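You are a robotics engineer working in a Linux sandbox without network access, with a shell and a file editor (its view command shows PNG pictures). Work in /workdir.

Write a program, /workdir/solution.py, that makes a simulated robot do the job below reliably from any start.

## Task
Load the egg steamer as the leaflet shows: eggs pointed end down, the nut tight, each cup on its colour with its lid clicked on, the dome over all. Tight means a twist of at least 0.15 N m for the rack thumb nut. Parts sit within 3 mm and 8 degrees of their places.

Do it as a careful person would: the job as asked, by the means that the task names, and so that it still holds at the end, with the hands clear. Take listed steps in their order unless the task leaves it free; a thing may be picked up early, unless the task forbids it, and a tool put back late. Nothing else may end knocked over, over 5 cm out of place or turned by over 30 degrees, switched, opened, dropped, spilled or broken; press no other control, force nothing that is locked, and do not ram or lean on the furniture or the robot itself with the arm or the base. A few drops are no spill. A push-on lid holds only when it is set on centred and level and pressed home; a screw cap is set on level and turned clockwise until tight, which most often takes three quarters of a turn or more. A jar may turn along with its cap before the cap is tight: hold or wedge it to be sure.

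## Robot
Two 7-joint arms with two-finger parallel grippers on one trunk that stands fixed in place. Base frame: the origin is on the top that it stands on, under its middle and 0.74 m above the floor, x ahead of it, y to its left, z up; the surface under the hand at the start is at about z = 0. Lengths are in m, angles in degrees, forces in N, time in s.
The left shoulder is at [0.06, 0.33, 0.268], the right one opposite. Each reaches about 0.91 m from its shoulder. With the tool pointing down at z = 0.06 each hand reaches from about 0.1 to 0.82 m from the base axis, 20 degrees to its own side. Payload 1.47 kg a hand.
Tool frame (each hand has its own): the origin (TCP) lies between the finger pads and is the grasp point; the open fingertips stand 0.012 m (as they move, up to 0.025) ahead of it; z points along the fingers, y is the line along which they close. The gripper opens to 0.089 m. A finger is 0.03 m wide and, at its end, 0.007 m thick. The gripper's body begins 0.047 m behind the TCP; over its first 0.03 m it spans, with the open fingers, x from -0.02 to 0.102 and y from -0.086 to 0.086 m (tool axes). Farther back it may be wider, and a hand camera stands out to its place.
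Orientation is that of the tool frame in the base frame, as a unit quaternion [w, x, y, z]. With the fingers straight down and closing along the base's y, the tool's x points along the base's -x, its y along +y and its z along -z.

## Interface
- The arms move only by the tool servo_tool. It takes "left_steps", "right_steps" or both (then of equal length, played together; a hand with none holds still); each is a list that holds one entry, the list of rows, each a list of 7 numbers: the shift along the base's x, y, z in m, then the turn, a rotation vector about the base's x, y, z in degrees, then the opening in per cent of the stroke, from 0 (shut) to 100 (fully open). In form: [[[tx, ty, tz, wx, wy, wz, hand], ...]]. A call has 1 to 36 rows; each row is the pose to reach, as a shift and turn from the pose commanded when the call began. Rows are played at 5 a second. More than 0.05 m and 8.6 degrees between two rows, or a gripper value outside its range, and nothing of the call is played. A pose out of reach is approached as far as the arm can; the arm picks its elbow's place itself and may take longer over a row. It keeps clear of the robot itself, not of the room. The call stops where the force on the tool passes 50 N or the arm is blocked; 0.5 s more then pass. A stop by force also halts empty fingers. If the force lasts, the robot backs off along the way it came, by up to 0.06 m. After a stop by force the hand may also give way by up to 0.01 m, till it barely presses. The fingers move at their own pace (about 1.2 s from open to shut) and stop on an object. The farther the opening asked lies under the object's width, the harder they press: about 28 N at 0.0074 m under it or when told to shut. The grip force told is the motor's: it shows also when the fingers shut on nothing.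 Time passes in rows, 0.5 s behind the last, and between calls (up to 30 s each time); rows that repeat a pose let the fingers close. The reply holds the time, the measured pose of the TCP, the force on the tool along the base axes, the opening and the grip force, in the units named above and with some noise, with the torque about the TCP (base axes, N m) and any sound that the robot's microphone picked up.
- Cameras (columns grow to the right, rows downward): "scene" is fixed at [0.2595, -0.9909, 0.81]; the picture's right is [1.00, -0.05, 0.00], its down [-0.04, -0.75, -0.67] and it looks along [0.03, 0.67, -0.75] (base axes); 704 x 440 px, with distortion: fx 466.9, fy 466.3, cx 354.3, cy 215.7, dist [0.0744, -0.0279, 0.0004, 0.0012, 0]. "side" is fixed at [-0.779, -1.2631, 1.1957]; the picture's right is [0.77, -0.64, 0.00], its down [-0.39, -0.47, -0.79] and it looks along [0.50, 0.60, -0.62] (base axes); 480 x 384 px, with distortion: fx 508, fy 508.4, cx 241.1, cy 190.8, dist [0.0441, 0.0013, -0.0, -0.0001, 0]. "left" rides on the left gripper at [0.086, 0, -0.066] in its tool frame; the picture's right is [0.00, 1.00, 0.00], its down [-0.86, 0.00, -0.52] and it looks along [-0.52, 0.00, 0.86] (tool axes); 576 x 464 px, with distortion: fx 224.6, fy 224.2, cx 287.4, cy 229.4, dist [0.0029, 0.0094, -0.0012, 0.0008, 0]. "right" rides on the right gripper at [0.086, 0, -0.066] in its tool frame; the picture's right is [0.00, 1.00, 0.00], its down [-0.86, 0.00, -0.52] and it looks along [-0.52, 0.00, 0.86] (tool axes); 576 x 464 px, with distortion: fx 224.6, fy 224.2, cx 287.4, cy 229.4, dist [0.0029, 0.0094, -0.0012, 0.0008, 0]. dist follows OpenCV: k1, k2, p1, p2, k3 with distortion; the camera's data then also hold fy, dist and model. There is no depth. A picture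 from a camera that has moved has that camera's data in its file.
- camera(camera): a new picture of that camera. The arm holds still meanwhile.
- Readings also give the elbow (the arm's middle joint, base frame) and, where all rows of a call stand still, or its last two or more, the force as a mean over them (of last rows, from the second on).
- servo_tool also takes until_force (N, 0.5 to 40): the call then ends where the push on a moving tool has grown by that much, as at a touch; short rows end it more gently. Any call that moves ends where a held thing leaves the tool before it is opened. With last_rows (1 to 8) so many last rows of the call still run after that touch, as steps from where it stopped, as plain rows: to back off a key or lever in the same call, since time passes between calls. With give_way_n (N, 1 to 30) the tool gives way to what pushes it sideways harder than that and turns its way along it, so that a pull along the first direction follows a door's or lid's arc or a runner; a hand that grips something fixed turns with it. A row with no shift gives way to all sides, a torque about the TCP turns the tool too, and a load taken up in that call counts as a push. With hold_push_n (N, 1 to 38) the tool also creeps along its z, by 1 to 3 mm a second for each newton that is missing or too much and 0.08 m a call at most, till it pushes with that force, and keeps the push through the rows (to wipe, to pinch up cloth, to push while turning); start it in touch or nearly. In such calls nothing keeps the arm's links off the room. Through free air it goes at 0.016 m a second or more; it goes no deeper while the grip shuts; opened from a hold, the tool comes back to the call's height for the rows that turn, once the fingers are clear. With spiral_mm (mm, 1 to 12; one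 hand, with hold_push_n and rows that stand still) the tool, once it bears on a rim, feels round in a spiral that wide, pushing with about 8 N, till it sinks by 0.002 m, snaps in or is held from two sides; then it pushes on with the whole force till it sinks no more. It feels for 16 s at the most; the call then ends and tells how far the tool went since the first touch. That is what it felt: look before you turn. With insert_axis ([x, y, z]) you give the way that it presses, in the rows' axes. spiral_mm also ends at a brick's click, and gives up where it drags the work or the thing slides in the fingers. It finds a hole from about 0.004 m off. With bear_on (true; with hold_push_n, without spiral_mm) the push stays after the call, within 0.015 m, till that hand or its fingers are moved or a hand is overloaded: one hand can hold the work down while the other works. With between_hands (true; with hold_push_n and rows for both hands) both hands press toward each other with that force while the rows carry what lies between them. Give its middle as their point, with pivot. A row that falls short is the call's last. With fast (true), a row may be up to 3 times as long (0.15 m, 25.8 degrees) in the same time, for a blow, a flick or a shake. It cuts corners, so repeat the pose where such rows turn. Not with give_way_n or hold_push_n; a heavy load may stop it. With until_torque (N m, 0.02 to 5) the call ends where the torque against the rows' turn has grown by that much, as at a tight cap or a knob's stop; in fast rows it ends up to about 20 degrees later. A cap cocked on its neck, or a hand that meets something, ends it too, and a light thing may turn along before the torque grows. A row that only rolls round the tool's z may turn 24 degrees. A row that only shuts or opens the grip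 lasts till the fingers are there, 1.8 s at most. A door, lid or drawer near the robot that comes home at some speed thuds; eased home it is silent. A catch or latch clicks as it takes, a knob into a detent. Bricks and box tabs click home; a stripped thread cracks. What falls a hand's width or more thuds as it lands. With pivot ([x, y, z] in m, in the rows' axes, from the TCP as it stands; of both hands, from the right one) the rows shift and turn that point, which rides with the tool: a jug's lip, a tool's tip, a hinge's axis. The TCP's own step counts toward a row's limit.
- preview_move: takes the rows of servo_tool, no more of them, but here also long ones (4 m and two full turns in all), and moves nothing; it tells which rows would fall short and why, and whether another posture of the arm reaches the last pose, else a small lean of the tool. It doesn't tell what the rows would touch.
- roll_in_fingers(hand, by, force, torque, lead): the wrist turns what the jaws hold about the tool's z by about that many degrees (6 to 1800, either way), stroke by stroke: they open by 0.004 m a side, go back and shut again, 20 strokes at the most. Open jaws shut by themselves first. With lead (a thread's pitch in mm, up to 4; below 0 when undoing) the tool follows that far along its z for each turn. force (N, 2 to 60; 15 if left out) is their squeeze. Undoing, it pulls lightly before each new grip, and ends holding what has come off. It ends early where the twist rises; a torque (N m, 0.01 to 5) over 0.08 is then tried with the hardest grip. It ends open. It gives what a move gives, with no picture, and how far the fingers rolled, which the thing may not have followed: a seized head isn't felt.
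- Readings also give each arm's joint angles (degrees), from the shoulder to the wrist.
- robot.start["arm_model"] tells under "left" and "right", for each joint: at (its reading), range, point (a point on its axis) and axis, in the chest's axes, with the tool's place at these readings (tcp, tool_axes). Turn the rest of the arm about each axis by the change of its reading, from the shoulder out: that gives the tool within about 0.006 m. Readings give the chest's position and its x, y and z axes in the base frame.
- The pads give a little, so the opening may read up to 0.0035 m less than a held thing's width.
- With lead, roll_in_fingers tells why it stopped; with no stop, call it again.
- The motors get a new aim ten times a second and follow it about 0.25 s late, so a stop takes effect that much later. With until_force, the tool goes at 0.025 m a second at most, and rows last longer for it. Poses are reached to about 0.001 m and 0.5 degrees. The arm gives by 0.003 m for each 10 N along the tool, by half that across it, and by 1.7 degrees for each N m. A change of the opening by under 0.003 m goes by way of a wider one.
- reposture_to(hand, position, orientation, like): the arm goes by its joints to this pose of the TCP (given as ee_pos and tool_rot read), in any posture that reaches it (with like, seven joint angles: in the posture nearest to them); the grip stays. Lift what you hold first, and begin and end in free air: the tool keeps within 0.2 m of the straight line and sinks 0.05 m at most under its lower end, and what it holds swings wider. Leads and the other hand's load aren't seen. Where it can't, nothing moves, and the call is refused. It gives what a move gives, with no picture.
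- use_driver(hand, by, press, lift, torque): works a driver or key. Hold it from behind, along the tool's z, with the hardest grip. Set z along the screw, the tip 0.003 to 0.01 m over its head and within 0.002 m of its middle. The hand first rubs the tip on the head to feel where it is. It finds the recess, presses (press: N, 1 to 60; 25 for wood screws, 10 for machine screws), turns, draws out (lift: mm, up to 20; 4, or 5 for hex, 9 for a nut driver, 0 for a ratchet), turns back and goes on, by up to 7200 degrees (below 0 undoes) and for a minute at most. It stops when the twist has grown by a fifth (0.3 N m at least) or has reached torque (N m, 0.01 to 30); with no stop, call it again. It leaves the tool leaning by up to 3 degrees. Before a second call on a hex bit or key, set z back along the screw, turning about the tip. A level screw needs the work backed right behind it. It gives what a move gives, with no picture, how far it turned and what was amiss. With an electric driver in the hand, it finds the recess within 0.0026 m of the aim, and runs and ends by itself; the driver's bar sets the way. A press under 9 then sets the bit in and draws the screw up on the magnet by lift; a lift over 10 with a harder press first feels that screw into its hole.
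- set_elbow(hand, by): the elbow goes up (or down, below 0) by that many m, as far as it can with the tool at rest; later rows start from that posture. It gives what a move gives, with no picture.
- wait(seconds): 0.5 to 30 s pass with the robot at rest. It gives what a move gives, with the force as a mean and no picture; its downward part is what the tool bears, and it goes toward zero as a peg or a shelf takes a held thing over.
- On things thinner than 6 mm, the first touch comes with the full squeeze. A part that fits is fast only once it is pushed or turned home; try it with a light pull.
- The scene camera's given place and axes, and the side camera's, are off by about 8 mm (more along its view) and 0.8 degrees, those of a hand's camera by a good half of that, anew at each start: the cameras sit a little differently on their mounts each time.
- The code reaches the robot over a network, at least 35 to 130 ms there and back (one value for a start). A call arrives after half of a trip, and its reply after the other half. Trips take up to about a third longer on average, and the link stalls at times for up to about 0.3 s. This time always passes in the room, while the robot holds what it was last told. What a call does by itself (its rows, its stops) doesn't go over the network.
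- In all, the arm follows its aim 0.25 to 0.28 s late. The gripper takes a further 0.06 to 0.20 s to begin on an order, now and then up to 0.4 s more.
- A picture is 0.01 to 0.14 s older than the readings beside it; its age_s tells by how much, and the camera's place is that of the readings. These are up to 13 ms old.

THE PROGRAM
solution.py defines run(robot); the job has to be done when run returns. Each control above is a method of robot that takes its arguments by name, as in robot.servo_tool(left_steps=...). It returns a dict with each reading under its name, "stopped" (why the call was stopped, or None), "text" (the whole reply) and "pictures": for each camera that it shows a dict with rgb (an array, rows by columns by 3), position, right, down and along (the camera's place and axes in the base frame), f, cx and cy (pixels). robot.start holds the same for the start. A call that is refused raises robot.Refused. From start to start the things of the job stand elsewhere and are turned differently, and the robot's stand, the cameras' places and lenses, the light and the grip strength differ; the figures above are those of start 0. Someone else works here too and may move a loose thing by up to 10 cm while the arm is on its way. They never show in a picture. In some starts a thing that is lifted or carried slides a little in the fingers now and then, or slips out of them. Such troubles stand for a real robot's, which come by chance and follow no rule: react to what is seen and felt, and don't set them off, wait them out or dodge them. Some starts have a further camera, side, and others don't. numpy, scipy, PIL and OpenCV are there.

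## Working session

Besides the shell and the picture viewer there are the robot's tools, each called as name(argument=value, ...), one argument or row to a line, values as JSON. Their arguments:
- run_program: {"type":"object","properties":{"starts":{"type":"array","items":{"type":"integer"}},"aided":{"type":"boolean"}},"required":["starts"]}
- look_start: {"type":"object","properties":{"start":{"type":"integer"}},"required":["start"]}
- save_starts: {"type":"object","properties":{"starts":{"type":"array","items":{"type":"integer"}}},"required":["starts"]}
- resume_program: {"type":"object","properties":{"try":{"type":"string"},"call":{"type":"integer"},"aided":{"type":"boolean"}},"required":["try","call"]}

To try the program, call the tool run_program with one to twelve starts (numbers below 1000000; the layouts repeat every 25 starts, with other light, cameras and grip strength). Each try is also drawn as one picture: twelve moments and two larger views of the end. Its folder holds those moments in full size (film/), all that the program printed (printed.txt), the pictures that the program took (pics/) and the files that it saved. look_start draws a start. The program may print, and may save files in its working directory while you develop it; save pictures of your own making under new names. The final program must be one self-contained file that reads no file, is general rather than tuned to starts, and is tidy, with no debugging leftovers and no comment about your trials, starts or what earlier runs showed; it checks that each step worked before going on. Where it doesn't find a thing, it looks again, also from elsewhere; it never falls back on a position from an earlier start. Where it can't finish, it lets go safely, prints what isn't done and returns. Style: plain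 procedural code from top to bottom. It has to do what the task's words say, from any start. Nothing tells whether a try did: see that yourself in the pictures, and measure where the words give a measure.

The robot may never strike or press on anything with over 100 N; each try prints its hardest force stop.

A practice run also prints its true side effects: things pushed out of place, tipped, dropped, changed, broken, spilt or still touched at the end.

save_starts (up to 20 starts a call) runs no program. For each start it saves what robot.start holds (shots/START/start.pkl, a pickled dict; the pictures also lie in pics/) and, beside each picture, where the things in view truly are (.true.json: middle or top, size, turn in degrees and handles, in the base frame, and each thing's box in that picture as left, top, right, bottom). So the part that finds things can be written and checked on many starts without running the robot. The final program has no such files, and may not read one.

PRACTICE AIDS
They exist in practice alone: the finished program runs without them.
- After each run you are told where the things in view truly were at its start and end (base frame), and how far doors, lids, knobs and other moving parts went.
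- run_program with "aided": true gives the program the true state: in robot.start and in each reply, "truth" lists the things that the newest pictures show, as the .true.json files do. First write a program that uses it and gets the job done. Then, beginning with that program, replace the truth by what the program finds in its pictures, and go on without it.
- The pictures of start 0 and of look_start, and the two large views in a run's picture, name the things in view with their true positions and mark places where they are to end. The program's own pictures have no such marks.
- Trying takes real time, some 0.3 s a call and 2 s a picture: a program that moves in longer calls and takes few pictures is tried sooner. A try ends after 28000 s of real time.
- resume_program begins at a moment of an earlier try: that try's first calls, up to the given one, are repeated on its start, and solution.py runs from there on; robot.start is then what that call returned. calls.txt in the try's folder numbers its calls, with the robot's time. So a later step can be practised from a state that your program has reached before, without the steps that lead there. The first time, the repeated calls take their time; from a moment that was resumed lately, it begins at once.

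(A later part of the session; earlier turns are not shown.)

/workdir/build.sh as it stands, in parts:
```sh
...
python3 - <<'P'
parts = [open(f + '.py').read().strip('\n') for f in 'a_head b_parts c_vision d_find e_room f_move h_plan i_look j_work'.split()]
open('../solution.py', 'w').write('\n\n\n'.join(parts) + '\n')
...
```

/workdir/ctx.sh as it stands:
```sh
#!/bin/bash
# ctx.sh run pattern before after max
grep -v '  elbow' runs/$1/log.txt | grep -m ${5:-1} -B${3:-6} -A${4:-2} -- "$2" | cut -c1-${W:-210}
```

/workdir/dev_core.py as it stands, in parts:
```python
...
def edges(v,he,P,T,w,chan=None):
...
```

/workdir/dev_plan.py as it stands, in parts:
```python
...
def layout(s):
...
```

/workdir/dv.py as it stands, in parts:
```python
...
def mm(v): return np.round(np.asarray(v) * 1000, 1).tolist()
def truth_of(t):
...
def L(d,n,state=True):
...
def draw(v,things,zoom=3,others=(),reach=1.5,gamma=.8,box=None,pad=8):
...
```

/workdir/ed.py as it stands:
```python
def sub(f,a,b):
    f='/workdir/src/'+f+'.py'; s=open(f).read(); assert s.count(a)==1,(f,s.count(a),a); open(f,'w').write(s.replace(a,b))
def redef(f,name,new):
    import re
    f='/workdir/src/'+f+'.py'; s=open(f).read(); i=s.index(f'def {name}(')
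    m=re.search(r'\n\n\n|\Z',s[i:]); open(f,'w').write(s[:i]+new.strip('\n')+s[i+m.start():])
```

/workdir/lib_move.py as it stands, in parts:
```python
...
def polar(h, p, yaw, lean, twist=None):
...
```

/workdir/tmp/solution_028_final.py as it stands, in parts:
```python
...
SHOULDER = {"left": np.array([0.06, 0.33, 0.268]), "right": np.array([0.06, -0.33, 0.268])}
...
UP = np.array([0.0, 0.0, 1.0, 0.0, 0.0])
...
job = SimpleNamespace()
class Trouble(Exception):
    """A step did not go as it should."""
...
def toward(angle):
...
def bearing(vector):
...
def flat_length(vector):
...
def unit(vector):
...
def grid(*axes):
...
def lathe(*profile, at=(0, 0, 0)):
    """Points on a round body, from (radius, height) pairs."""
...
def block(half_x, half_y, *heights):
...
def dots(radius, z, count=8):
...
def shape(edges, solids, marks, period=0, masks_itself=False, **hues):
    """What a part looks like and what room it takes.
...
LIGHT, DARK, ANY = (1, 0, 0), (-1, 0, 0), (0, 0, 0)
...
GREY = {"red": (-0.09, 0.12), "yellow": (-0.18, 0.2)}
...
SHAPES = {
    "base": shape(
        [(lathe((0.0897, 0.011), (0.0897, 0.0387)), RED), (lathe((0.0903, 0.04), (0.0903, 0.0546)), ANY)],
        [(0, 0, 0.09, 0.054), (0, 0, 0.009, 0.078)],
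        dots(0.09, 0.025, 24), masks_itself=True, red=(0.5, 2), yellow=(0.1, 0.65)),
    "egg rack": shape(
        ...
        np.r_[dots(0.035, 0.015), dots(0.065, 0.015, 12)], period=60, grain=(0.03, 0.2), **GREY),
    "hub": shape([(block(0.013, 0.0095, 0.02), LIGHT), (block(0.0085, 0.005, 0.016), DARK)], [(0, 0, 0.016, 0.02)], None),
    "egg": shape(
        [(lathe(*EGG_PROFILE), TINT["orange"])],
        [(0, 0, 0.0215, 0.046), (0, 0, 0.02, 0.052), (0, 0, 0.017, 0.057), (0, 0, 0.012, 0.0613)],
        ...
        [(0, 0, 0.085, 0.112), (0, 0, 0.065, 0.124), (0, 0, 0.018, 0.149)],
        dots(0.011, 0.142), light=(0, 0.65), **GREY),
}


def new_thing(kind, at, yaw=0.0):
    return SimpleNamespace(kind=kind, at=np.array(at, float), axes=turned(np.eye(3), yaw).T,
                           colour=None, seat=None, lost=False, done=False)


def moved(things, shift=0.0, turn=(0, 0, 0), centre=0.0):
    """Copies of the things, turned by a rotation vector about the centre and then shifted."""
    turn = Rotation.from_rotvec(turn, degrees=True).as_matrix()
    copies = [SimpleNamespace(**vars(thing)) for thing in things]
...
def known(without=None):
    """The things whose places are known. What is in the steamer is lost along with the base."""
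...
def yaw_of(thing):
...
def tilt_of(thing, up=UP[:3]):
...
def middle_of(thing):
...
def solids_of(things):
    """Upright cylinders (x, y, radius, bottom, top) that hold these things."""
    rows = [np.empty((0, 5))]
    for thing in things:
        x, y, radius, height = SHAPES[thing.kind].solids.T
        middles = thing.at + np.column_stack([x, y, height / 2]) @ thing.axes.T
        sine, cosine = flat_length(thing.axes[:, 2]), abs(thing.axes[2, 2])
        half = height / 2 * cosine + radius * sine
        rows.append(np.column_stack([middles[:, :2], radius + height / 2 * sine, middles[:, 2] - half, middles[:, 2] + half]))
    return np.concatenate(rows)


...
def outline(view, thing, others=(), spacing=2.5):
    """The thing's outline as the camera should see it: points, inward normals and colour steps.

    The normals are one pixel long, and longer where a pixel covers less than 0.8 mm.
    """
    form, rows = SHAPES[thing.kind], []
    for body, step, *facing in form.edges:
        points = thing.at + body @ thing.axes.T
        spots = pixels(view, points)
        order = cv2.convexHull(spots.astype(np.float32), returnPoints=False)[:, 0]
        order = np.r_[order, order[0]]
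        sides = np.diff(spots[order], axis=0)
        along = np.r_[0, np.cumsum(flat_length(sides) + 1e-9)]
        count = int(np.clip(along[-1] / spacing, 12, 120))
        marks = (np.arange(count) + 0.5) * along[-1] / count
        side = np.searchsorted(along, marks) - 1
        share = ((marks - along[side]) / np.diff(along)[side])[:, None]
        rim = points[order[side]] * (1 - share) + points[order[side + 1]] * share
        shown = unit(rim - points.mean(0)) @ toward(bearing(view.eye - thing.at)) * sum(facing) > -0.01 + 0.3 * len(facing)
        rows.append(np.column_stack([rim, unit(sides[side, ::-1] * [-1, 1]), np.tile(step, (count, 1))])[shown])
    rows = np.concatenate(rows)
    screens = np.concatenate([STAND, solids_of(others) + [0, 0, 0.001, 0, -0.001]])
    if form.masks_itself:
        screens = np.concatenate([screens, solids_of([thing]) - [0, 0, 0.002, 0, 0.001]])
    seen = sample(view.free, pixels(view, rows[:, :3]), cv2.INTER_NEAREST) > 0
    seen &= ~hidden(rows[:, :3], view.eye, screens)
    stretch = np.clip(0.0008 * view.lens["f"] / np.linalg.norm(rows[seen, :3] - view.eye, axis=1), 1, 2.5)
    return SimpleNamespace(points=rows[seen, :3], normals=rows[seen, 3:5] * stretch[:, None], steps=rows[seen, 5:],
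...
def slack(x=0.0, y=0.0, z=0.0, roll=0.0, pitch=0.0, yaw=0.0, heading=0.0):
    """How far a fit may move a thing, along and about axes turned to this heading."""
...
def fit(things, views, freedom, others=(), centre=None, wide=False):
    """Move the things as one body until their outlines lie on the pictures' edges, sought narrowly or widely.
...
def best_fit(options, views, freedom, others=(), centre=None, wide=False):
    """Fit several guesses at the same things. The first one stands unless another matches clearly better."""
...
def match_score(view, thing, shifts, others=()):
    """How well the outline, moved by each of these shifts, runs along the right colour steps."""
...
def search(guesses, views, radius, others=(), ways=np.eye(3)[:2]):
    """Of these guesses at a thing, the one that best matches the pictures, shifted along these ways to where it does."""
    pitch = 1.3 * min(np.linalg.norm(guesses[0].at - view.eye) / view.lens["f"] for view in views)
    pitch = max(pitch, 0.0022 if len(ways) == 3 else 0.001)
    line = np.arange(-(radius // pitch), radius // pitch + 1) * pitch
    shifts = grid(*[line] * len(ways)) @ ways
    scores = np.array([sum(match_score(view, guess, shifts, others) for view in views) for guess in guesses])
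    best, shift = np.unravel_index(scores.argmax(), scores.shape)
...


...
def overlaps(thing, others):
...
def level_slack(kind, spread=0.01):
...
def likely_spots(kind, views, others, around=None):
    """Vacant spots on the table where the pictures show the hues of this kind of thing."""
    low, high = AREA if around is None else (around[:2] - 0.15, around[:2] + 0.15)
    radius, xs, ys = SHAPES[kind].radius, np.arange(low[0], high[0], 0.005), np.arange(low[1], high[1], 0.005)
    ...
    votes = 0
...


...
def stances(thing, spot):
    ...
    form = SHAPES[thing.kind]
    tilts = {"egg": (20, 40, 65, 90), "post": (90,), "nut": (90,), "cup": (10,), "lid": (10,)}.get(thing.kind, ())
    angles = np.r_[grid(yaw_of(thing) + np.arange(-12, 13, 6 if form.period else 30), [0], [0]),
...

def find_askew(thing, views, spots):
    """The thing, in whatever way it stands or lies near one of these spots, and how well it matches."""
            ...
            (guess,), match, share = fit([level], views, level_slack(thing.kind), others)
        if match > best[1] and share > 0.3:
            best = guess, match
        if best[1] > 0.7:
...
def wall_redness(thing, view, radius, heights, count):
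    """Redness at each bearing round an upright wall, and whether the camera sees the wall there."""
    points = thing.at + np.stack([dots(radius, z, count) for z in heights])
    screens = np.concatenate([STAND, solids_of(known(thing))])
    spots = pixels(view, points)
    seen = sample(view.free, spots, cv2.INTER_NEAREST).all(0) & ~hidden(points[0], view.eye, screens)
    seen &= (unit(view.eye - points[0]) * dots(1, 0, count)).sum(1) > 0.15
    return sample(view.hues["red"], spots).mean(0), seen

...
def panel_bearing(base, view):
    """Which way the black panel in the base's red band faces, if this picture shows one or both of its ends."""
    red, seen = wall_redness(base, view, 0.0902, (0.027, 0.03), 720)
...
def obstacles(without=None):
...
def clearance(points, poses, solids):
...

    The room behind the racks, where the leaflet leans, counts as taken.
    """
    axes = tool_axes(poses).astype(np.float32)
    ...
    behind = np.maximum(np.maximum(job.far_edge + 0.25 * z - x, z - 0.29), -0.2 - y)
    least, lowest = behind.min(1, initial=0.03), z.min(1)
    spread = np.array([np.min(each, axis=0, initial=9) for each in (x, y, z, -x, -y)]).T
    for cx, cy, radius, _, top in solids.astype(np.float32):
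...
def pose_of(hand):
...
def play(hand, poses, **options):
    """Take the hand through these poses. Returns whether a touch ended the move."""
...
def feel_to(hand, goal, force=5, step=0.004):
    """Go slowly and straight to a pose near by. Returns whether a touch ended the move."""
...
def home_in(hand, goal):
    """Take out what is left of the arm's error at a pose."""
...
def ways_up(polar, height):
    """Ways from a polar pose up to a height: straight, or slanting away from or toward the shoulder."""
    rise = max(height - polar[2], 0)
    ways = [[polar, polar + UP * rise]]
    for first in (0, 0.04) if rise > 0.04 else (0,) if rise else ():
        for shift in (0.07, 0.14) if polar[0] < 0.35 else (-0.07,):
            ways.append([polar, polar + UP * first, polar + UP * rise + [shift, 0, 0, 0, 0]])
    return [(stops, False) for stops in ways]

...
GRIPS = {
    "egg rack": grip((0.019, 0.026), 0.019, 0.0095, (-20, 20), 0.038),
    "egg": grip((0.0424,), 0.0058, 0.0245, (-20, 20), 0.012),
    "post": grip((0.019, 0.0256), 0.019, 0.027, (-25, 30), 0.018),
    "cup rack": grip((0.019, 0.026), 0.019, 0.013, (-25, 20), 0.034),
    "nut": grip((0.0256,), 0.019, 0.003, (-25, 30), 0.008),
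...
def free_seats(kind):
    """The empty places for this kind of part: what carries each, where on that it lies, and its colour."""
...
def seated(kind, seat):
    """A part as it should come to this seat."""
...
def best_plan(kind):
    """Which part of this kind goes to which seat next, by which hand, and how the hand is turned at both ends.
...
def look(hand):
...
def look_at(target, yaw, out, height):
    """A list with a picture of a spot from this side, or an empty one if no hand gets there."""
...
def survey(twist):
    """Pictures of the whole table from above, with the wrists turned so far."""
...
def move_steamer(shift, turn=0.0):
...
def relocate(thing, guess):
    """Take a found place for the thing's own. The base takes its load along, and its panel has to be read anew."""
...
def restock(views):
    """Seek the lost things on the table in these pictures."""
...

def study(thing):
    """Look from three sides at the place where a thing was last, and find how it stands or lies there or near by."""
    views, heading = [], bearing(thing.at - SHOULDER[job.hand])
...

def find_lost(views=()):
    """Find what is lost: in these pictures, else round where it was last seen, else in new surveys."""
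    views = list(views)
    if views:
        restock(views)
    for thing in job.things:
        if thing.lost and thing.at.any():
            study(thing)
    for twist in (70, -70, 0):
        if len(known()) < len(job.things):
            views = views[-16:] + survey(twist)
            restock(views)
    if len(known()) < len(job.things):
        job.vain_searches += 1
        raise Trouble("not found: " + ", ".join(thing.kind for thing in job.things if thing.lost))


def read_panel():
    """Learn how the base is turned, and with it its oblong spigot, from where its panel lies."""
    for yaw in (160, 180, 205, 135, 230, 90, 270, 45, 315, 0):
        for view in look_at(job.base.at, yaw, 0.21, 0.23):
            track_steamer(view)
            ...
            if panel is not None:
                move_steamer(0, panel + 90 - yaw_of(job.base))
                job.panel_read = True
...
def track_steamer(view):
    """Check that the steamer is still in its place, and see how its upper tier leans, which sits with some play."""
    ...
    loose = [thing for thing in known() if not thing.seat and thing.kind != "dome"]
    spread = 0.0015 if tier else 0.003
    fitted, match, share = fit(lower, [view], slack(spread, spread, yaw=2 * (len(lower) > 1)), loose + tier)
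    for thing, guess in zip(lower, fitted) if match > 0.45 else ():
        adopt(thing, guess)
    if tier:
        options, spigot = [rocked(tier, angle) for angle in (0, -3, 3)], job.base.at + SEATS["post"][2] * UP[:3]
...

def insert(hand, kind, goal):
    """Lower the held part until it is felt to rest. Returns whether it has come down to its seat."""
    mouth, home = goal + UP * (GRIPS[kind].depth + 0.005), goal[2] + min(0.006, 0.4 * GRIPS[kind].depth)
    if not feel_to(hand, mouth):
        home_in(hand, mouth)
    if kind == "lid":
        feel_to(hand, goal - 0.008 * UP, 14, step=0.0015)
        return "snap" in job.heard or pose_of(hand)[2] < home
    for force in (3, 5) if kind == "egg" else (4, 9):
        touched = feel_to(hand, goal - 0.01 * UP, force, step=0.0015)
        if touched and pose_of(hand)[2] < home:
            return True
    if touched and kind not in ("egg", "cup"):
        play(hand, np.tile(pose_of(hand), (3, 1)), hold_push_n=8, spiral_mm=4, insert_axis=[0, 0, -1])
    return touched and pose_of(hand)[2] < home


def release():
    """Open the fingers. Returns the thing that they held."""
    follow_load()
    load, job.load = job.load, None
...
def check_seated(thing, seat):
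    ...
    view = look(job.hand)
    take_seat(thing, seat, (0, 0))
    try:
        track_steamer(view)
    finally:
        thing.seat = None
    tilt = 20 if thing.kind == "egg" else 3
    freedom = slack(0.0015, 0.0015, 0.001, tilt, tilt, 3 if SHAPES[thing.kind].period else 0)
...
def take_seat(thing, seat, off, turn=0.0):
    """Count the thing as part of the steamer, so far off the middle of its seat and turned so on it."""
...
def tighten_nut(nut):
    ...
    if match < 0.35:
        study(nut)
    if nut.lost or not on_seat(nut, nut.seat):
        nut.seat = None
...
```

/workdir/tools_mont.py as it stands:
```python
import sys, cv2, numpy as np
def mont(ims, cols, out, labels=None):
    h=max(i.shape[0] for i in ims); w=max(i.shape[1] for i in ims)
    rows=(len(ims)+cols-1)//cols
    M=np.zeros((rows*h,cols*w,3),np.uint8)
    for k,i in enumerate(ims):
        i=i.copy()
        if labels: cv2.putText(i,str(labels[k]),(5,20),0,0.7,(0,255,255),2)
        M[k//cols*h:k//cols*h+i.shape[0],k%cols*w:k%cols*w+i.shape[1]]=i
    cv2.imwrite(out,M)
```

View /workdir/tmp/m.png

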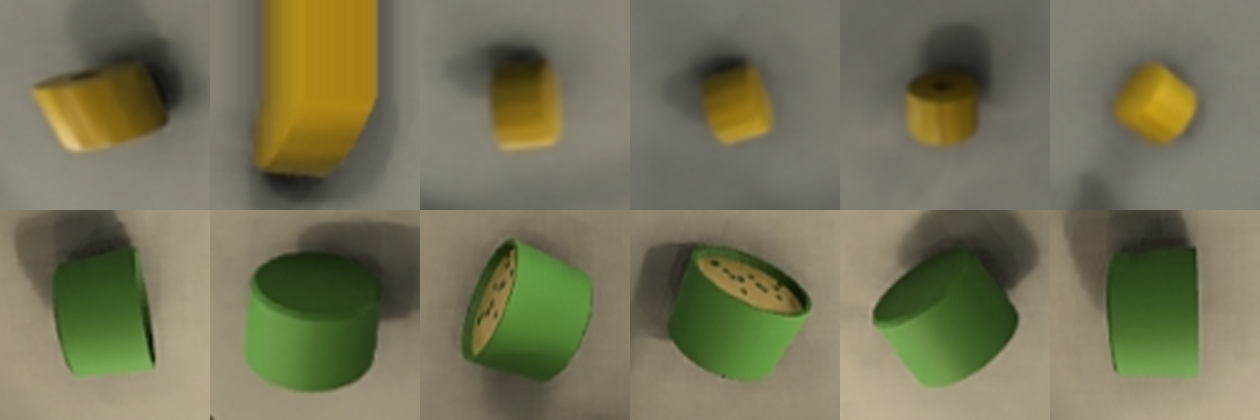

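```bash
cd /workdir; python3 - <<'E'
from ed import *
# A: keep lowering while the part still sinks
redef('j_work','insert','''
def insert(hand, kind, goal):
    """Lower the held part until it is felt to rest. Returns whether it has come down to its seat."""
    mouth, home = goal + UP * (GRIPS[kind].depth + 0.005), goal[2] + min(0.006, 0.4 * GRIPS[kind].depth)
    if not feel_to(hand, mouth):
        home_in(hand, mouth)
    if kind == "lid":
        feel_to(hand, goal - 0.008 * UP, 14, step=0.0015)
        return "snap" in job.heard or pose_of(hand)[2] < home
    for force in (3, 5) if kind == "egg" else (4, 9, 9, 9):
        height = pose_of(hand)[2]
        touched = feel_to(hand, goal - 0.01 * UP, force, step=0.0015)
        if touched and pose_of(hand)[2] < home:
            return True
        if force > 4 and pose_of(hand)[2] > height - 0.0006:
            break
    if touched and kind not in ("egg", "cup"):
        play(hand, np.tile(pose_of(hand), (3, 1)), hold_push_n=8, spiral_mm=4, insert_axis=[0, 0, -1])
    return touched and pose_of(hand)[2] < home
''')
# B: wider search for the steamer
sub('i_look','''    spread = 0.0015 if tier else 0.003
    fitted, match, share = fit(lower, [view], slack(spread, spread, yaw=2 * (len(lower) > 1)), loose + tier)
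''','''    spread = 0.0015 if tier else 0.003
    shift = search([job.base], [view], 0.012, known(job.base))[0].at - job.base.at
    freedom = slack(spread, spread, yaw=2 * (len(lower) > 1))
    fitted, match, share = best_fit([lower, moved(lower, shift)], [view], freedom, loose + tier)
''')
# C: the dome's rim is too like the base's to track the steamer under it
sub('j_work','''    take_seat(thing, seat, (0, 0))
    try:
        track_steamer(view)
    finally:
''','''    take_seat(thing, seat, (0, 0))
    try:
        if thing.kind != "dome":
            track_steamer(view)
    finally:
''')
# E: a way out sideways
sub('f_move','''    """Ways from a polar pose up to a height: straight, or slanting away from or toward the shoulder."""
    rise = max(height - polar[2], 0)
    ways = [[polar, polar + UP * rise]]
    for first in (0, 0.04) if rise > 0.04 else (0,) if rise else ():
        for shift in (0.07, 0.14) if polar[0] < 0.35 else (-0.07,):
            ways.append([polar, polar + UP * first, polar + UP * rise + [shift, 0, 0, 0, 0]])
''','''    """Ways from a polar pose up to a height: straight, or by a step away from or toward the shoulder."""
    rise = max(height - polar[2], 0)
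    ways = [[polar, polar + UP * rise]]
    for shift in np.outer((0.07, 0.14) if polar[0] < 0.35 else (-0.07,), [1, 0, 0, 0, 0]) if rise else ():
        for first in [0 * UP, 0.04 * UP][:1 + (rise > 0.04)] + [shift] * bool(strain_at > 0.7):
            ways.append([polar, polar + first, polar + UP * rise + shift])
''')
E
grep -n "ways_up" src/*.py; W=230 ./ctx.sh 027_start67 'fell short\|blocked\|out of reach' 4 6 2
```

```text
src/f_move.py:106:def ways_up(polar, height):
src/f_move.py:120:        out, back = (cheapest(hand, ways_up(polar, height), points, solids)[2] for polar in (start, end))
1686    reposture_to left [0.2142, 0.9102, 0.35] [-0.3, -0.2, -1.3]  []
1702 look 143 pick_up right call 657
1702    sight nut m0.26 s1.00 d [-0.9, -0.1, 0.0] terr[-2.5, 1.8, 7.9] tilt86
1702 !! pick_up Trouble it is not where it was seen last
1704    servo_tool right [0.1776, 0.191, 0.1207] [0.6, -0.5, 0.5]  ['right hand out of reach, approached as far as the arm can: row 5 (row 5: the arm would meet the other arm; short by 0.003 m and 0.']
1705    servo_tool right [0.1775, 0.191, 0.1205] [-0.5, 0.3, -0.3]  ['right hand out of reach, approached as far as the arm can: row 1 (row 1: the arm would meet the other arm; short by 0.008 m and 0.']
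1705 !! play Trouble the arm fell short of its aim
1706    servo_tool right [0.1776, 0.191, 0.1205] [-0.1, -0.6, -0.2]  ['right hand out of reach, approached as far as the arm can: row 1 (row 1: the arm would meet the other arm; short by 0.003 m and 0.']
1706 !! play Trouble the arm fell short of its aim
1707    servo_tool right [0.1775, 0.191, 0.1205] [-0.1, 0.0, -0.2]  ['right hand out of reach, approached as far as the arm can: row 1 (row 1: the arm would meet the other arm; short by 0.009 m and 0.']
1707 !! play Trouble the arm fell short of its aim
1707 end
```

```bash
cd /workdir; python3 - <<'E'
from ed import *
sub('f_move','''    for shift in np.outer((0.07, 0.14) if polar[0] < 0.35 else (-0.07,), [1, 0, 0, 0, 0]) if rise else ():
        for first in [0 * UP, 0.04 * UP][:1 + (rise > 0.04)] + [shift] * bool(strain_at > 0.7):
            ways.append([polar, polar + first, polar + UP * rise + shift])
''','''    shifts = np.outer((0.07, 0.14) if polar[0] < 0.35 else (-0.07,), [1, 0, 0, 0, 0])
    for shift in shifts if rise else ():
        for first in [0 * UP, shift] + [0.04 * UP] * int(rise > 0.04):
            ways.append([polar, polar + first, polar + UP * rise + shift])
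''')
# D: toppled parts
sub('b_parts','''    "hub": shape([(block(0.013, 0.0095, 0.02), LIGHT), (block(0.0085, 0.005, 0.016), DARK)], [(0, 0, 0.016, 0.02)], None),
''','''    "hub": shape(
        [(block(0.013, 0.0095, 0.02), LIGHT), (block(0.0085, 0.005, 0.016), DARK)], [(0, 0, 0.016, 0.02)], None),
''')
sub('b_parts','''        dots(0.011, 0.142), light=(0, 0.65), **GREY),
}''','''        dots(0.011, 0.142), light=(0, 0.65), **GREY),
    # For the parts that can topple: the edge that tells one end from the other, and their hues as they lie.
    "lying post": shape(
        [(block(0.0085, 0.005, 0.048, 0.068), DARK)], [(0, 0, 0.016, 0.02)],
        dots(0.006, 0.012), light=(0, 0.6), **GREY),
    "lying nut": shape(
        [(lathe((0.003, 0)), DARK)], [(0, 0, 0.0128, 0.025)],
        dots(0.006, 0.016), red=(0.05, 0.38), yellow=(0.5, 1.5)),
    "lying cup": shape(
        [(lathe((0.0213, 0.0267)), LIGHT)], [(0, 0, 0.023, 0.045)],
        dots(0.01, 0.03), yellow=(0.3, 2)),
}''')
sub('b_parts','''        rows.append(np.column_stack([middles[:, :2], radius + height / 2 * sine, middles[:, 2] - half, middles[:, 2] + half]))
''','''        rows.append(np.column_stack([middles[:, :2], radius + height / 2 * sine, middles[:, 2:] + np.c_[-half, half]]))
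''')
sub('c_vision','''    for body, step, *facing in form.edges:
''','''    for body, step, *facing in form.edges[:1] if tilt_of(thing) > 45 else form.edges:
''')
sub('c_vision','''        shown = unit(rim - points.mean(0)) @ toward(bearing(view.eye - thing.at)) * sum(facing) > -0.01 + 0.3 * len(facing)
''','''        nearness = unit(rim - points.mean(0)) @ toward(bearing(view.eye - thing.at))
        shown = nearness * sum(facing) > -0.01 + 0.3 * len(facing)
''')
sub('c_vision','''"""Of these guesses at a thing, the one that best matches the pictures, shifted along these ways to where it does."""''','''"""The guess at a thing that best matches the pictures, shifted along these ways to where it does."""''')
sub('d_find','''"cup": (10,), "lid"''','''"cup": (10, 87), "lid"''')
sub('d_find','''        if match > best[1] and share > 0.3:
''','''        if tilt_of(guess) > 45 and "lying " + thing.kind in SHAPES:
            (guess,), match, share = fit([settle_ends(guess, views)], views, freedom, others, middle_of(guess))
        if match > best[1] and share > 0.3:
''')
sub('d_find','''def find_askew(''','''def settle_ends(thing, views):
    """The lying thing, turned end for end if the pictures show its telling end on the other side."""
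    options, scores = [thing, *moved([thing], 0, (0, 0, 180), middle_of(thing))], []
    for option in options:
        end = SimpleNamespace(kind="lying " + thing.kind, at=option.at, axes=option.axes)
        facing = [unit(view.eye - middle_of(end)) @ unit(middle_of(end) - middle_of(option)) for view in views]
        matches = [match_score(view, end, grid(*[[-0.001, 0, 0.001]] * 3)).max() for view in views]
        scores.append(np.clip(np.array(facing) - 0.15, 0, None) @ (np.array(matches) - 0.3))
    return options[int(np.argmax(scores))]


def find_askew(''')
sub('d_find','''    points = thing.at + np.stack([dots(radius, z, count) for z in heights])
''','''    points = thing.at + np.stack([dots(radius, z, count) for z in heights]) @ thing.axes.T
''')
sub('d_find','''    seen &= (unit(view.eye - points[0]) * dots(1, 0, count)).sum(1) > 0.15
''','''    seen &= (unit(view.eye - points[0]) * (dots(1, 0, count) @ thing.axes.T)).sum(1) > 0.15
''')
sub('d_find','''"""Redness at each bearing round an upright wall, and whether the camera sees the wall there."""''','''"""Redness at each angle round a thing's wall, and whether the camera sees the wall there."""''')
sub('d_find','''"""Which way the black panel in the base's red band faces, if this picture shows one or both of its ends."""''','''"""The angle round the base at which the black panel lies in its red band, if the picture shows an end of it."""''')
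sub('i_look','''move_steamer(0, panel + 90 - yaw_of(job.base))''','''move_steamer(0, panel + 90)''')
sub('d_find','''(around[:2] - 0.15, around[:2] + 0.15)''','''(around[:2] - 0.22, around[:2] + 0.22)''')
sub('e_room','''    The room behind the racks, where the leaflet leans, counts as taken.
''','''    The room behind the racks, where the leaflet leans, counts as taken, and so does the table
    for all that lies behind the fingers.
''')
sub('e_room','''    least, lowest = behind.min(1, initial=0.03), z.min(1)
''','''    least, lowest = np.minimum(behind, z + (points[:, 2] > -0.04) - 0.006).min(1, initial=0.03), z.min(1)
''')
E
cat t_askew.py dev_plan.py
```

```text
from dv import *
def case(d,ns,kind=None):
    V=[L(d,n) for n in ns]
    for t in job.things: t.done=False
    V=[L(d,n,False) for n in ns]
    lost=[t for t in job.things if t.lost]
    print(d,[v.name for v in V],[(t.kind,mm(t.at)) for t in lost])
    ims=[]
    for t in lost:
        t0=time.time()
        spots=[t.at]+list(likely_spots(t.kind,V,known(t),t.at)[:4])
        g,m=find_askew(t,V,spots)
        at,x=truth_of(g)
        print('  ',len(spots),f'm{m:.2f} tilt{tilt_of(g):.0f} dir{bearing(g.axes[:,2]):.0f}',mm(g.at),'mid',mm(g.at+g.axes[:,2]*.0323),'true',x and (mm(x['centre']),x['tilt']),f'{time.time()-t0:.0f}s')
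        ims+=[draw(v,[g],box=220,pad=20,others=known(t)) for v in V]
    return ims
ims=[]
for d,ns in (('018_start1',(39,40)),('018_start12',(27,28)),('018_start8',(23,24)),('018_start8',(72,73))):
    ims+=case(d,ns)
mont(ims,4,'tmp/m.png')
from dv import *
import json,sys
def layout(s):
    T=[]
    for f in glob.glob(f'/workdir/shots/{s}/pics/*.true.json'):
        J=json.load(open(f)); J=J if isinstance(J,list) else J['things']
        for t in J:
            k=kind_of(t['name'])
            if k and not any(o.kind==k and flat_length(o.at-np.array(t['centre']))<.01 for o in T):
                th=new_thing(k,[*t['centre'][:2],0],t['yaw'] if SHAPES[k].period or k=='base' else 0); th.colour=t['name'].split()[0] if k=='cup' else None; T.append(th)
    F=sorted(glob.glob(f'/workdir/runs/0*_start{s}/v*pick_up.pkl'))
    if F:
        T=[t for t in T if t.kind!='lid']+[new_thing('lid',t.at) for t in pickle.load(open(F[0],'rb'))[2]['things'] if t.kind=='lid']
    return T
def underside(thing):
    return thing.at + np.concatenate([dots(SHAPES[thing.kind].radius * k / 3, 0, 8 * k) for k in (1, 2, 3)])@thing.axes.T
def simulate(T,routes=True,only=None):
    job.things=T; job.failed=[]; job.hand='left'
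    job.base=base=[t for t in T if t.kind=='base'][0]; base.seat='table'
    job.tray=np.array([[*t.at[:2],.036,0,.021] for t in T if t.kind=='egg'])
    job.far_edge=float(max(t.at[0]+SHAPES[t.kind].radius for t in T if t.kind in('base','egg rack','cup rack')))+.035
    at={h:np.array(PARKED[h],float) for h in HANDS}; out=''; worst=0; rows=0
    def go(h,goal,pts,sol):
        nonlocal out,rows
        if not routes: return
        legs=route(h,at[h],to_polar(h,goal),pts,sol)
        P=np.concatenate([from_polar(h,at[h])[None],goal[None],*legs]); g,_=clearance(pts,P,sol); st=strain(h,P).max(); rows+=len(P)+3*len(legs)
        if g.min()<min(.008,g[0]-.002,g[1]-.002) or st>1 : out+=f'!route(g{g.min()*1e3:.0f},s{st:.2f})'
        at[h]=to_polar(h,goal)
    for kind in ['egg rack']+['egg']*6+['post','cup rack','nut']+['cup']*4+['lid']*4+['dome']:
        things=[t for t in T if t.kind==kind and not t.seat]
        if not things: continue
        try:
            if only and kind not in only: raise Trouble
            p=best_plan(kind)
        except Trouble as e:
            if not only or kind in only: out+=f' {kind}:FAIL'
            s=free_seats(kind); t=things[0]; s=[x for x in s if x.colour==t.colour][0]; q=seated(kind,s); t.at,t.axes,t.seat=q.at,q.axes,s; continue
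        h=p.hand; out+=f' {kind[0]+kind[-1]}:{h[0].upper()}{p.lean}/{p.cost:.1f}'+('*o' if p.offset[0] else '')+('s' if p.offset[1] else '')
        if h!=job.hand: go(job.hand,from_polar(job.hand,PARKED[job.hand]),hand_points(.05),obstacles())
        job.hand=h; t=p.thing; q=seated(kind,p.seat)
        a=grip_poses(t,p.width,p.take,p.lean,p.offset); b=grip_poses(q,p.width,p.leave,p.lean,p.offset*[1,0,0])
        go(h,drawn_back(a),hand_points(opening_for(p.width,p.offset)),obstacles()); t.at=t.at+turned(p.offset*[0,1,0],p.take)
        load=(underside(t)-a[:3])@tool_axes(a); at[h]=to_polar(h,a+.025*UP)
        go(h,held_over(b,q),np.r_[hand_points(p.width),load],obstacles(t))
        t.at,t.axes,t.seat=q.at,q.axes,p.seat
    return out+f' rows {rows}'
if __name__=='__main__':
    for s in sys.argv[2:]: t=time.time(); print(s,simulate(layout(int(s)),int(sys.argv[1])),f'{time.time()-t:.0f}s',flush=True)
```

```bash
cd /workdir; python3 - <<'E'
from ed import *
redef('i_look','study','''
def look_round(spot, height):
    """Pictures of a spot from up to three sides."""
    views, heading = [], bearing(spot - SHOULDER[job.hand])
    for turn in (0, 100, -100, 50, -50, 180):
        if len(views) < 3:
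            views += look_at(spot, heading + turn, 0.12, height)
    return views


def study(thing, spot):
    """Look round a spot and find how the thing stands or lies there or near by. A faint find gets a second look."""
    thing.lost = True
    for _ in range(2):
        views, spots = look_round(spot, 0.19 + SHAPES[thing.kind].radius), [spot]
        if not views:
            return
        for kind in [thing.kind] + lying_forms(thing):
            spots += list(likely_spots(kind, views, known(), spot)[:3])
        if thing is not job.base and overlaps(thing, [job.base]):
            spots += [seated(thing.kind, seat).at for seat in free_seats(thing.kind)]
        guess, match = find_askew(thing, views, spots)
        if match < 0.3 or flat_length(guess.at - spot) < 0.05 or match > 0.7 and tilt_of(guess) < 45:
            break
        spot = guess.at
    if match > 0.45:
        relocate(thing, guess)
''')
redef('i_look','find_lost','''
def find_lost(views=()):
    """Find what is lost: in these pictures, else round where it was last seen, else in new surveys."""
    views = list(views)
    if views:
        restock(views)
    strays = [thing for thing in job.things if thing.lost and thing.at.any()]
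    for thing in strays:
        study(thing, thing.at)
    for twist in (70, -70, 0):
        if len(known()) < len(job.things):
            views = views[-16:] + survey(twist)
            for thing in strays:
                for kind in lying_forms(thing) if thing.lost else ():
                    for spot in likely_spots(kind, views, known())[:1]:
                        study(thing, spot)
            restock(views)
    if len(known()) < len(job.things):
        job.vain_searches += 1
        raise Trouble("not found: " + ", ".join(thing.kind for thing in job.things if thing.lost))
''')
sub('j_work','''        study(thing)
''','''        study(thing, thing.at)
''')
sub('j_work','''        study(nut)
''','''        study(nut, nut.at)
''')
sub('d_find','''def settle_ends(''','''def lying_forms(thing):
    return [kind for kind in SHAPES if kind == "lying " + thing.kind]


def settle_ends(''')
sub('d_find','''and "lying " + thing.kind in SHAPES:''','''and lying_forms(thing):''')
E
cat > t_lying.py <<'E'
from dv import *
import sys
def case(d,ns,kind,spot=None):
    V=[L(d,n) for n in ns]
    V=[L(d,n,False) for n in ns]
    t=min([t for t in job.things if t.kind==kind],key=lambda t:(not t.lost,flat_length(t.at-V[0].tcp)))
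    t.lost=True
    t0=time.time(); spot=t.at if spot is None else np.array(spot)
    spots=[spot]
    for k in [kind]+lying_forms(t): spots+=list(likely_spots(k,V,known(),spot)[:3])
    g,m=find_askew(t,V,spots)
    at,x=truth_of(g)
    print(d,ns[0],kind,len(spots),f'm{m:.2f} tilt{tilt_of(g):.0f} dir{bearing(g.axes[:,2]):.0f}','mid',mm(middle_of(g)),'true',x and (mm(x['centre']),x['tilt'],x['yaw']),f'{time.time()-t0:.0f}s',flush=True)
    ims=[draw(v,[g],box=150,pad=10,others=known(t)) for v in V]
    return ims
if __name__=='__main__':
    ims=[]
    for d,n,k in (('027_start67',106,'nut'),('027_start67',119,'nut'),('027_start67',124,'nut'),('027_start67',128,'nut'),('027_start67',140,'nut'),('027_start53',109,'cup'),('027_start53',136,'cup'),('027_start53',96,'cup'),('027_start53',85,'nut')):
        ims+=case(d,range(n,n+3),k)
    mont(ims,9,'tmp/m.png')
E
export OMP_NUM_THREADS=1; python3 t_lying.py
```

```text
027_start67 106 nut 3 m0.89 tilt86 dir-115 mid [178.5, 201.9, 12.8] true ([179.0, 201.0, 13.0], 86, 154.0) 3s
027_start67 119 nut 3 m0.48 tilt15 dir-93 mid [177.9, 201.7, 12.4] true ([179.0, 201.0, 13.0], 86, 154.0) 4s
027_start67 124 nut 3 m0.45 tilt7 dir-65 mid [177.9, 201.8, 12.1] true ([179.0, 202.0, 13.0], 86, 155.0) 4s
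027_start67 128 nut 3 m0.41 tilt7 dir-140 mid [177.5, 201.3, 10.3] true ([179.0, 202.0, 13.0], 86, 155.0) 4s
027_start67 140 nut 3 m0.48 tilt14 dir-84 mid [177.6, 201.8, 11.8] true ([179.0, 202.0, 13.0], 86, 155.0) 4s
027_start53 109 cup 4 m0.95 tilt86 dir-103 mid [165.8, -457.6, 23.1] true ([166.0, -457.0, 23.0], 87, -136.0) 10s
027_start53 136 cup 4 m0.87 tilt86 dir-102 mid [165.6, -457.6, 22.5] true ([166.0, -457.0, 23.0], 87, -136.0) 9s
027_start53 96 cup 5 m0.80 tilt0 dir0 mid [162.5, -517.6, 15.5] true ([162.0, -517.0, 15.0], 0, -114.0) 4s
027_start53 85 nut 3 m0.83 tilt0 dir0 mid [105.5, 210.1, 9.1] true ([105.0, 211.0, 9.0], 0, -87.0) 3s
```

```bash
cd /workdir; python3 - <<'E'
from ed import *
redef('d_find','stances','''
def stances(thing, spot):
    """Lists of guesses at how a thing may stand or lie at a spot, each with its middle as high as if it stood."""
    period, upright = SHAPES[thing.kind].period, new_thing(thing.kind, spot)
    leaning = {"egg": (20, 40), "cup": (10,), "lid": (10,)}.get(thing.kind, ())
    lying = (65, 90) if thing.kind == "egg" else (87,) * len(lying_forms(thing))
    groups = [np.r_[grid(yaw_of(thing) + np.arange(-12, 13, 6 if period else 30), [0], [0]),
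                    grid(range(0, 360, 24), leaning, [0])],
              grid(range(0, 360, 20), lying, (0, 90) if period else (0,))]
    return [[moved([upright], 0, turn, middle_of(upright))[0]
             for turn in Rotation.from_euler("ZYZ", angles, degrees=True).as_rotvec(degrees=True)]
            for angles in groups if len(angles)]
''')
redef('d_find','find_askew','''
def find_askew(thing, views, spots):
    """The thing, in whatever way it stands or lies near one of these spots, and how well it matches."""
    others, best, freedom = known(thing), (thing, 0), slack(0.004, 0.004, 0.004, 25, 25, 10)
    for guesses in (guesses for spot in spots for guesses in stances(thing, spot)):
        (guess,) = search(guesses, views, 0.016, others, np.eye(3))
        (guess,), match, share = fit([guess], views, freedom, others, middle_of(guess), wide=True)
        if tilt_of(guess) < 4 and abs(guess.at[2]) < 0.004:
            level = new_thing(thing.kind, guess.at * [1, 1, 0], yaw_of(guess))
            (guess,), match, share = fit([level], views, level_slack(thing.kind), others)
        if tilt_of(guess) > 45 and lying_forms(thing):
            (guess,), match, share = fit([settle_ends(guess, views)], views, freedom, others, middle_of(guess))
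        if match > best[1] and share > 0.3:
            best = guess, match
        if best[1] > 0.7:
            break
    return best
''')
E
export OMP_NUM_THREADS=1; python3 t_lying.py; python3 - <<'E'
from t_lying import *
ims=[]
for d,n,k in (('026_start27',None,'egg'),('026_start40',None,'egg'),('029_start112',None,'egg')):
    F=sorted(glob.glob(f'runs/{d}/v*look_at.pkl')); ns=[int(os.path.basename(f)[1:4]) for f in F]
    print(d,ns)
E
```

```text
027_start67 106 nut 3 m0.89 tilt86 dir-115 mid [178.5, 201.9, 12.8] true ([179.0, 201.0, 13.0], 86, 154.0) 4s
027_start67 119 nut 3 m0.85 tilt86 dir-116 mid [178.1, 201.3, 13.1] true ([179.0, 201.0, 13.0], 86, 154.0) 2s
027_start67 124 nut 3 m0.75 tilt84 dir-115 mid [177.9, 201.5, 13.2] true ([179.0, 202.0, 13.0], 86, 155.0) 2s
027_start67 128 nut 3 m0.84 tilt89 dir-114 mid [177.8, 202.0, 12.7] true ([179.0, 202.0, 13.0], 86, 155.0) 2s
027_start67 140 nut 3 m0.90 tilt87 dir-115 mid [177.6, 201.6, 12.7] true ([179.0, 202.0, 13.0], 86, 155.0) 2s
027_start53 109 cup 4 m0.96 tilt86 dir-103 mid [165.8, -457.6, 23.1] true ([166.0, -457.0, 23.0], 87, -136.0) 10s
027_start53 136 cup 4 m0.87 tilt86 dir-102 mid [165.6, -457.7, 22.6] true ([166.0, -457.0, 23.0], 87, -136.0) 11s
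027_start53 96 cup 5 m0.80 tilt0 dir0 mid [162.5, -517.6, 15.5] true ([162.0, -517.0, 15.0], 0, -114.0) 3s
027_start53 85 nut 3 m0.83 tilt0 dir0 mid [105.5, 210.1, 9.1] true ([105.0, 211.0, 9.0], 0, -87.0) 2s
026_start27 [16, 35, 36, 37, 54, 55, 56]
026_start40 [16, 19, 20, 21, 32, 33, 34]
029_start112 [16, 21, 22, 23, 29, 30, 31, 36, 37, 38, 65, 66, 67, 78, 79, 80]
```

View /workdir/tmp/m.png

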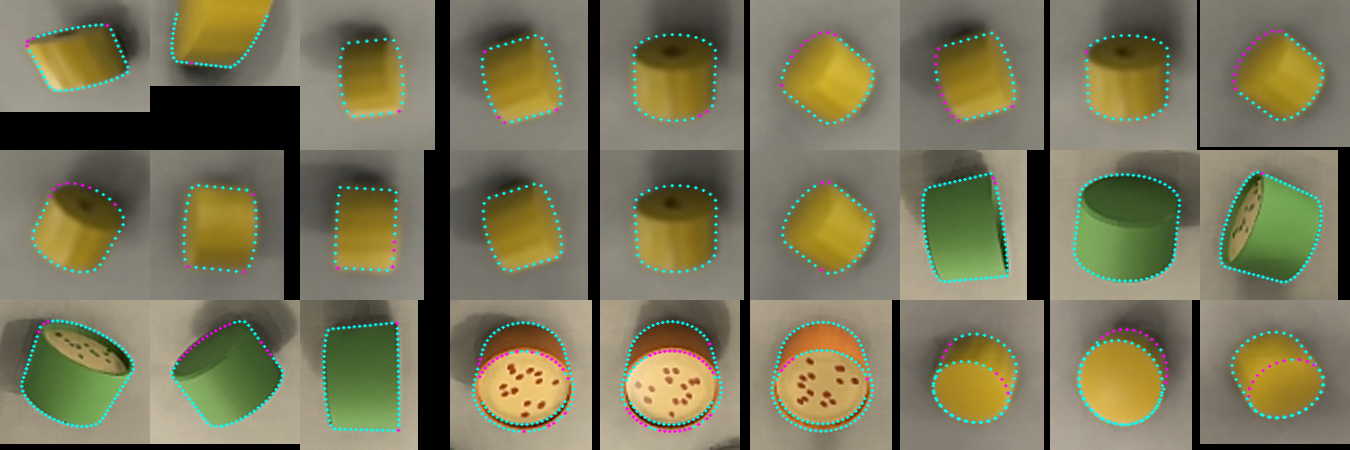

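```bash
cd /workdir; python3 - <<'E'
from ed import *
sub('d_find','''    lying = (65, 90) if thing.kind == "egg" else (87,) * len(lying_forms(thing))
''','''    lying = (65, 90) if thing.kind == "egg" else (87,) if lying_forms(thing) and spot[2] < 0.03 else ()
''')
E
export OMP_NUM_THREADS=1; python3 - <<'E' &
from t_lying import *
import dv
_st=stances
for d,n,k in (('027_start53',96,'cup'),('027_start53',85,'nut'),('027_start53',69,'post'),('027_start67',69,'post')):
    F=sorted(glob.glob(f'runs/{d}/v*look_at.pkl')); ns=[int(os.path.basename(f)[1:4]) for f in F]
    if n not in ns: print(ns); n=min(ns,key=lambda x:abs(x-n+2))
    dv.stances=_st; case(d,range(n,n+3),k)
    dv.stances=lambda t,s:_st(t,s)[1:]; case(d,range(n,n+3),k)
for d,n in (('026_start27',35),('026_start40',32),('029_start112',65)):
    dv.stances=_st; case(d,range(n,n+3),'egg')
E
cat > t_lplan.py <<'E'
from dev_plan import *
rng=np.random.default_rng(int(sys.argv[1])); res={}
REST={'nut':.0127,'cup':.0226,'post':.0095}
for s in map(int,sys.argv[2:]):
  for kind in ('post','nut','cup'):
    out=''
    for rep in range(4):
        T=layout(s); job.things=T; job.failed=[]; job.hand='left'
        job.base=base=[t for t in T if t.kind=='base'][0]; base.seat='table'
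        job.tray=np.array([[*t.at[:2],.036,0,.021] for t in T if t.kind=='egg'])
        job.far_edge=float(max(t.at[0]+SHAPES[t.kind].radius for t in T if t.kind in('base','egg rack','cup rack')))+.035
        order=['egg rack']+['egg']*6+['post','cup rack','nut']+['cup']*4
        for k in order[:order.index(kind)+(rep if kind=='cup' else 0)]:
            ts=[t for t in T if t.kind==k and not t.seat]
            if not ts: continue
            t=ts[rng.integers(len(ts))]; st=[x for x in free_seats(k) if x.colour==t.colour][0]; q=seated(k,st); t.at,t.axes,t.seat=q.at,q.axes,st
        ts=[t for t in T if t.kind==kind and not t.seat]
        if not ts: continue
        t=ts[0]
        for o in ts[1:]: o.kind='lid'
        for _ in range(50):
            c=t.at+rng.normal(0,.02,3)*[1,1,0]; y=rng.uniform(0,360)
            g=new_thing(kind,c); g=moved([g],0,Rotation.from_euler('ZY',[y,88],degrees=True).as_rotvec(degrees=True),middle_of(g))[0]
            g.at=g.at+(REST[kind]-middle_of(g)[2])*UP[:3]; g.colour=t.colour
            S=obstacles(t)
            if (flat_length(S[:,:2]-middle_of(g)[:2])-S[:,2]+(S[:,3]>.03)).min()>.03: break
        t.at,t.axes=g.at,g.axes
        try: p=best_plan(kind); out+=f' {p.hand[0]}{p.lean}{"T" if p.seat.carrier.kind=="table" else ""}/{p.cost:.0f}'; ok=1
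        except Trouble: out+=' FAIL'; ok=0
        res.setdefault(kind,[]).append(ok)
    print(s,kind,out,flush=True)
print({k:np.mean(v) for k,v in res.items()})
E
python3 t_lplan.py 0 1 3 5 8 10 12 14; wait
```

```text
1 post  r35/4 r50/4 FAIL FAIL
027_start53 96 cup 5 m0.80 tilt0 dir0 mid [162.5, -517.6, 15.5] true ([162.0, -517.0, 15.0], 0, -114.0) 3s
1 nut  l35/4 r40/4 r40/4 FAIL
027_start53 96 cup 5 m0.42 tilt92 dir19 mid [162.1, -517.6, 17.5] true ([162.0, -517.0, 15.0], 0, -114.0) 10s
1 cup  FAIL r45/4 FAIL r-55/4
3 post  FAIL r40/4 FAIL FAIL
027_start53 85 nut 3 m0.83 tilt0 dir0 mid [105.5, 210.1, 9.1] true ([105.0, 211.0, 9.0], 0, -87.0) 2s
027_start53 85 nut 3 m0.54 tilt91 dir177 mid [104.2, 210.0, 10.2] true ([105.0, 211.0, 9.0], 0, -87.0) 4s
3 nut  FAIL FAIL r40/4 l-60/4
027_start53 69 post 7 m0.81 tilt0 dir0 mid [65.4, 95.0, 23.7] true ([65.0, 95.0, 41.0], 0, -79.0) 1s
3 cup  FAIL r-55/4 FAIL FAIL
5 post  r40/4 r35/5 r-60/5 FAIL
5 nut  l45/4 l-55/4 l-55/4 l-55/4
5 cup  r-55/4 r-55/4 FAIL r-55/4
8 post  l-65/5 FAIL l30T/6 l-55/5
8 nut  FAIL FAIL FAIL FAIL
027_start53 69 post 7 m0.47 tilt94 dir-84 mid [68.7, 84.9, 9.7] true ([65.0, 95.0, 41.0], 0, -79.0) 32s
8 cup  r-60/7 FAIL FAIL FAIL
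10 post  r25/4 l-60/5 l30T/4 l-65/5
10 nut  FAIL r40/4 l45/3 l40/4
027_start67 69 post 7 m0.50 tilt92 dir99 mid [163.0, 167.1, 16.1] true ([163.0, 163.0, 41.0], 0, -83.0) 19s
10 cup  FAIL FAIL FAIL FAIL
12 post  r40/4 FAIL l-55/5 r45/4
12 nut  FAIL l-60/4 l40/4 FAIL
027_start67 69 post 7 m0.50 tilt92 dir99 mid [163.0, 167.1, 16.1] true ([163.0, 163.0, 41.0], 0, -83.0) 16s
12 cup  r35/5 r-55/4 r-55/4 FAIL
14 post  FAIL FAIL FAIL r40/4
026_start27 35 egg 4 m0.91 tilt24 dir163 mid [107.7, 2.9, 31.8] true ([108.0, 3.0, 32.0], 26, -79.0) 4s
14 nut  l40/4 FAIL l-60/4 l45/4
026_start40 32 egg 4 m0.93 tilt8 dir144 mid [209.5, 68.6, 33.1] true ([209.0, 69.0, 33.0], 8, -81.0) 3s
029_start112 65 egg 2 m0.85 tilt26 dir-60 mid [179.9, -85.7, 33.8] true ([180.0, -86.0, 33.0], 27, -124.0) 4s
14 cup  FAIL r-55/4 FAIL FAIL
{'post': np.float64(0.6071428571428571), 'nut': np.float64(0.6071428571428571), 'cup': np.float64(0.39285714285714285)}
```

```bash
cd /workdir; export OMP_NUM_THREADS=1; python3 - <<'E'
from t_lying import *
V=[L('027_start67',n) for n in (69,70,71)]
t=[t for t in job.things if t.kind=='post'][0]; print(mm(t.at),yaw_of(t),truth_of(t)[1])
for k in ('post','lying post'): print(k,mm(likely_spots(k,V,known(),t.at)[:6]))
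for g in stances(t,t.at)[:1]:
    (s,)=search(g,V,.016,known(t),np.eye(3)); print(mm(s.at),yaw_of(s))
    r=fit([s],V,slack(0.004, 0.004, 0.004, 25, 25, 10),known(t),middle_of(s),wide=True); print(mm(r[0][0].at),tilt_of(r[0][0]),r[1:])
mont([draw(v,r[0],box=300,pad=40) for v in V],3,'tmp/m.png')
E
./ctx.sh 027_start67 'INJECT post' 0 12 1
```

```text
[162.1, 162.2, 0.0] 95.1377133869101 {'name': 'tier post', 'centre': [0.163, 0.163, 0.041], 'size': [0.026, 0.019, 0.082], 'yaw': -83.0, 'tilt': 0, 'foot_top_z': [0.0, 0.082]}
post [[222.1, -52.8, 0.0], [227.1, -7.8, 0.0], [252.1, -57.8, 0.0], [197.1, 2.2, 0.0], [202.1, 52.2, 0.0], [167.1, 67.2, 0.0]]
lying post [[207.1, 37.2, 0.0], [172.1, 57.2, 0.0], [232.1, -17.8, 0.0], [197.1, 2.2, 0.0], [232.1, -57.8, 0.0], [152.1, 17.2, 0.0]]
[164.5, 157.4, 4.8] 83.13771338691008
[166.6, 158.4, 3.8] 5.641834515559539 (np.float64(0.5714285714285714), np.float64(0.23529411764705882))
806 INJECT post h0.043
807    fingers 0.033600000000000005 0.0342 0.1
807 !! do_step Trouble injected drop 0.07
827    reposture_to right [0.2156, -0.9118, 0.32] [0.5, 0.0, -0.5]  []
840 look 78 look_at left call 341
857 look 79 look_at left call 347
867 look 80 look_at left call 351
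867 askew post 3 5 m0.78 tilt0 [161.7, 162.1, 0.0] terr[-0.3, -0.9, 0.0] tilt0 yaw-0.3
867 PLAN post left lean -10 w 0.0256 off [0.0, 0.0] take 90 leave 90 cost 0.9 [161.7, 162.1, 0.0] call 351
883 look 81 pick_up left call 357
883    sight post m0.72 s1.00 d [-0.9, 0.7, 0.0] terr[-1.2, -0.2, 0.0] tilt0 yaw-0.1
891 look 82 pick_up left call 363
891    sight post m0.73 s0.84 d [0.7, -0.1, 0.0] terr[-0.5, -0.3, 0.0] tilt0 yaw0.4
```

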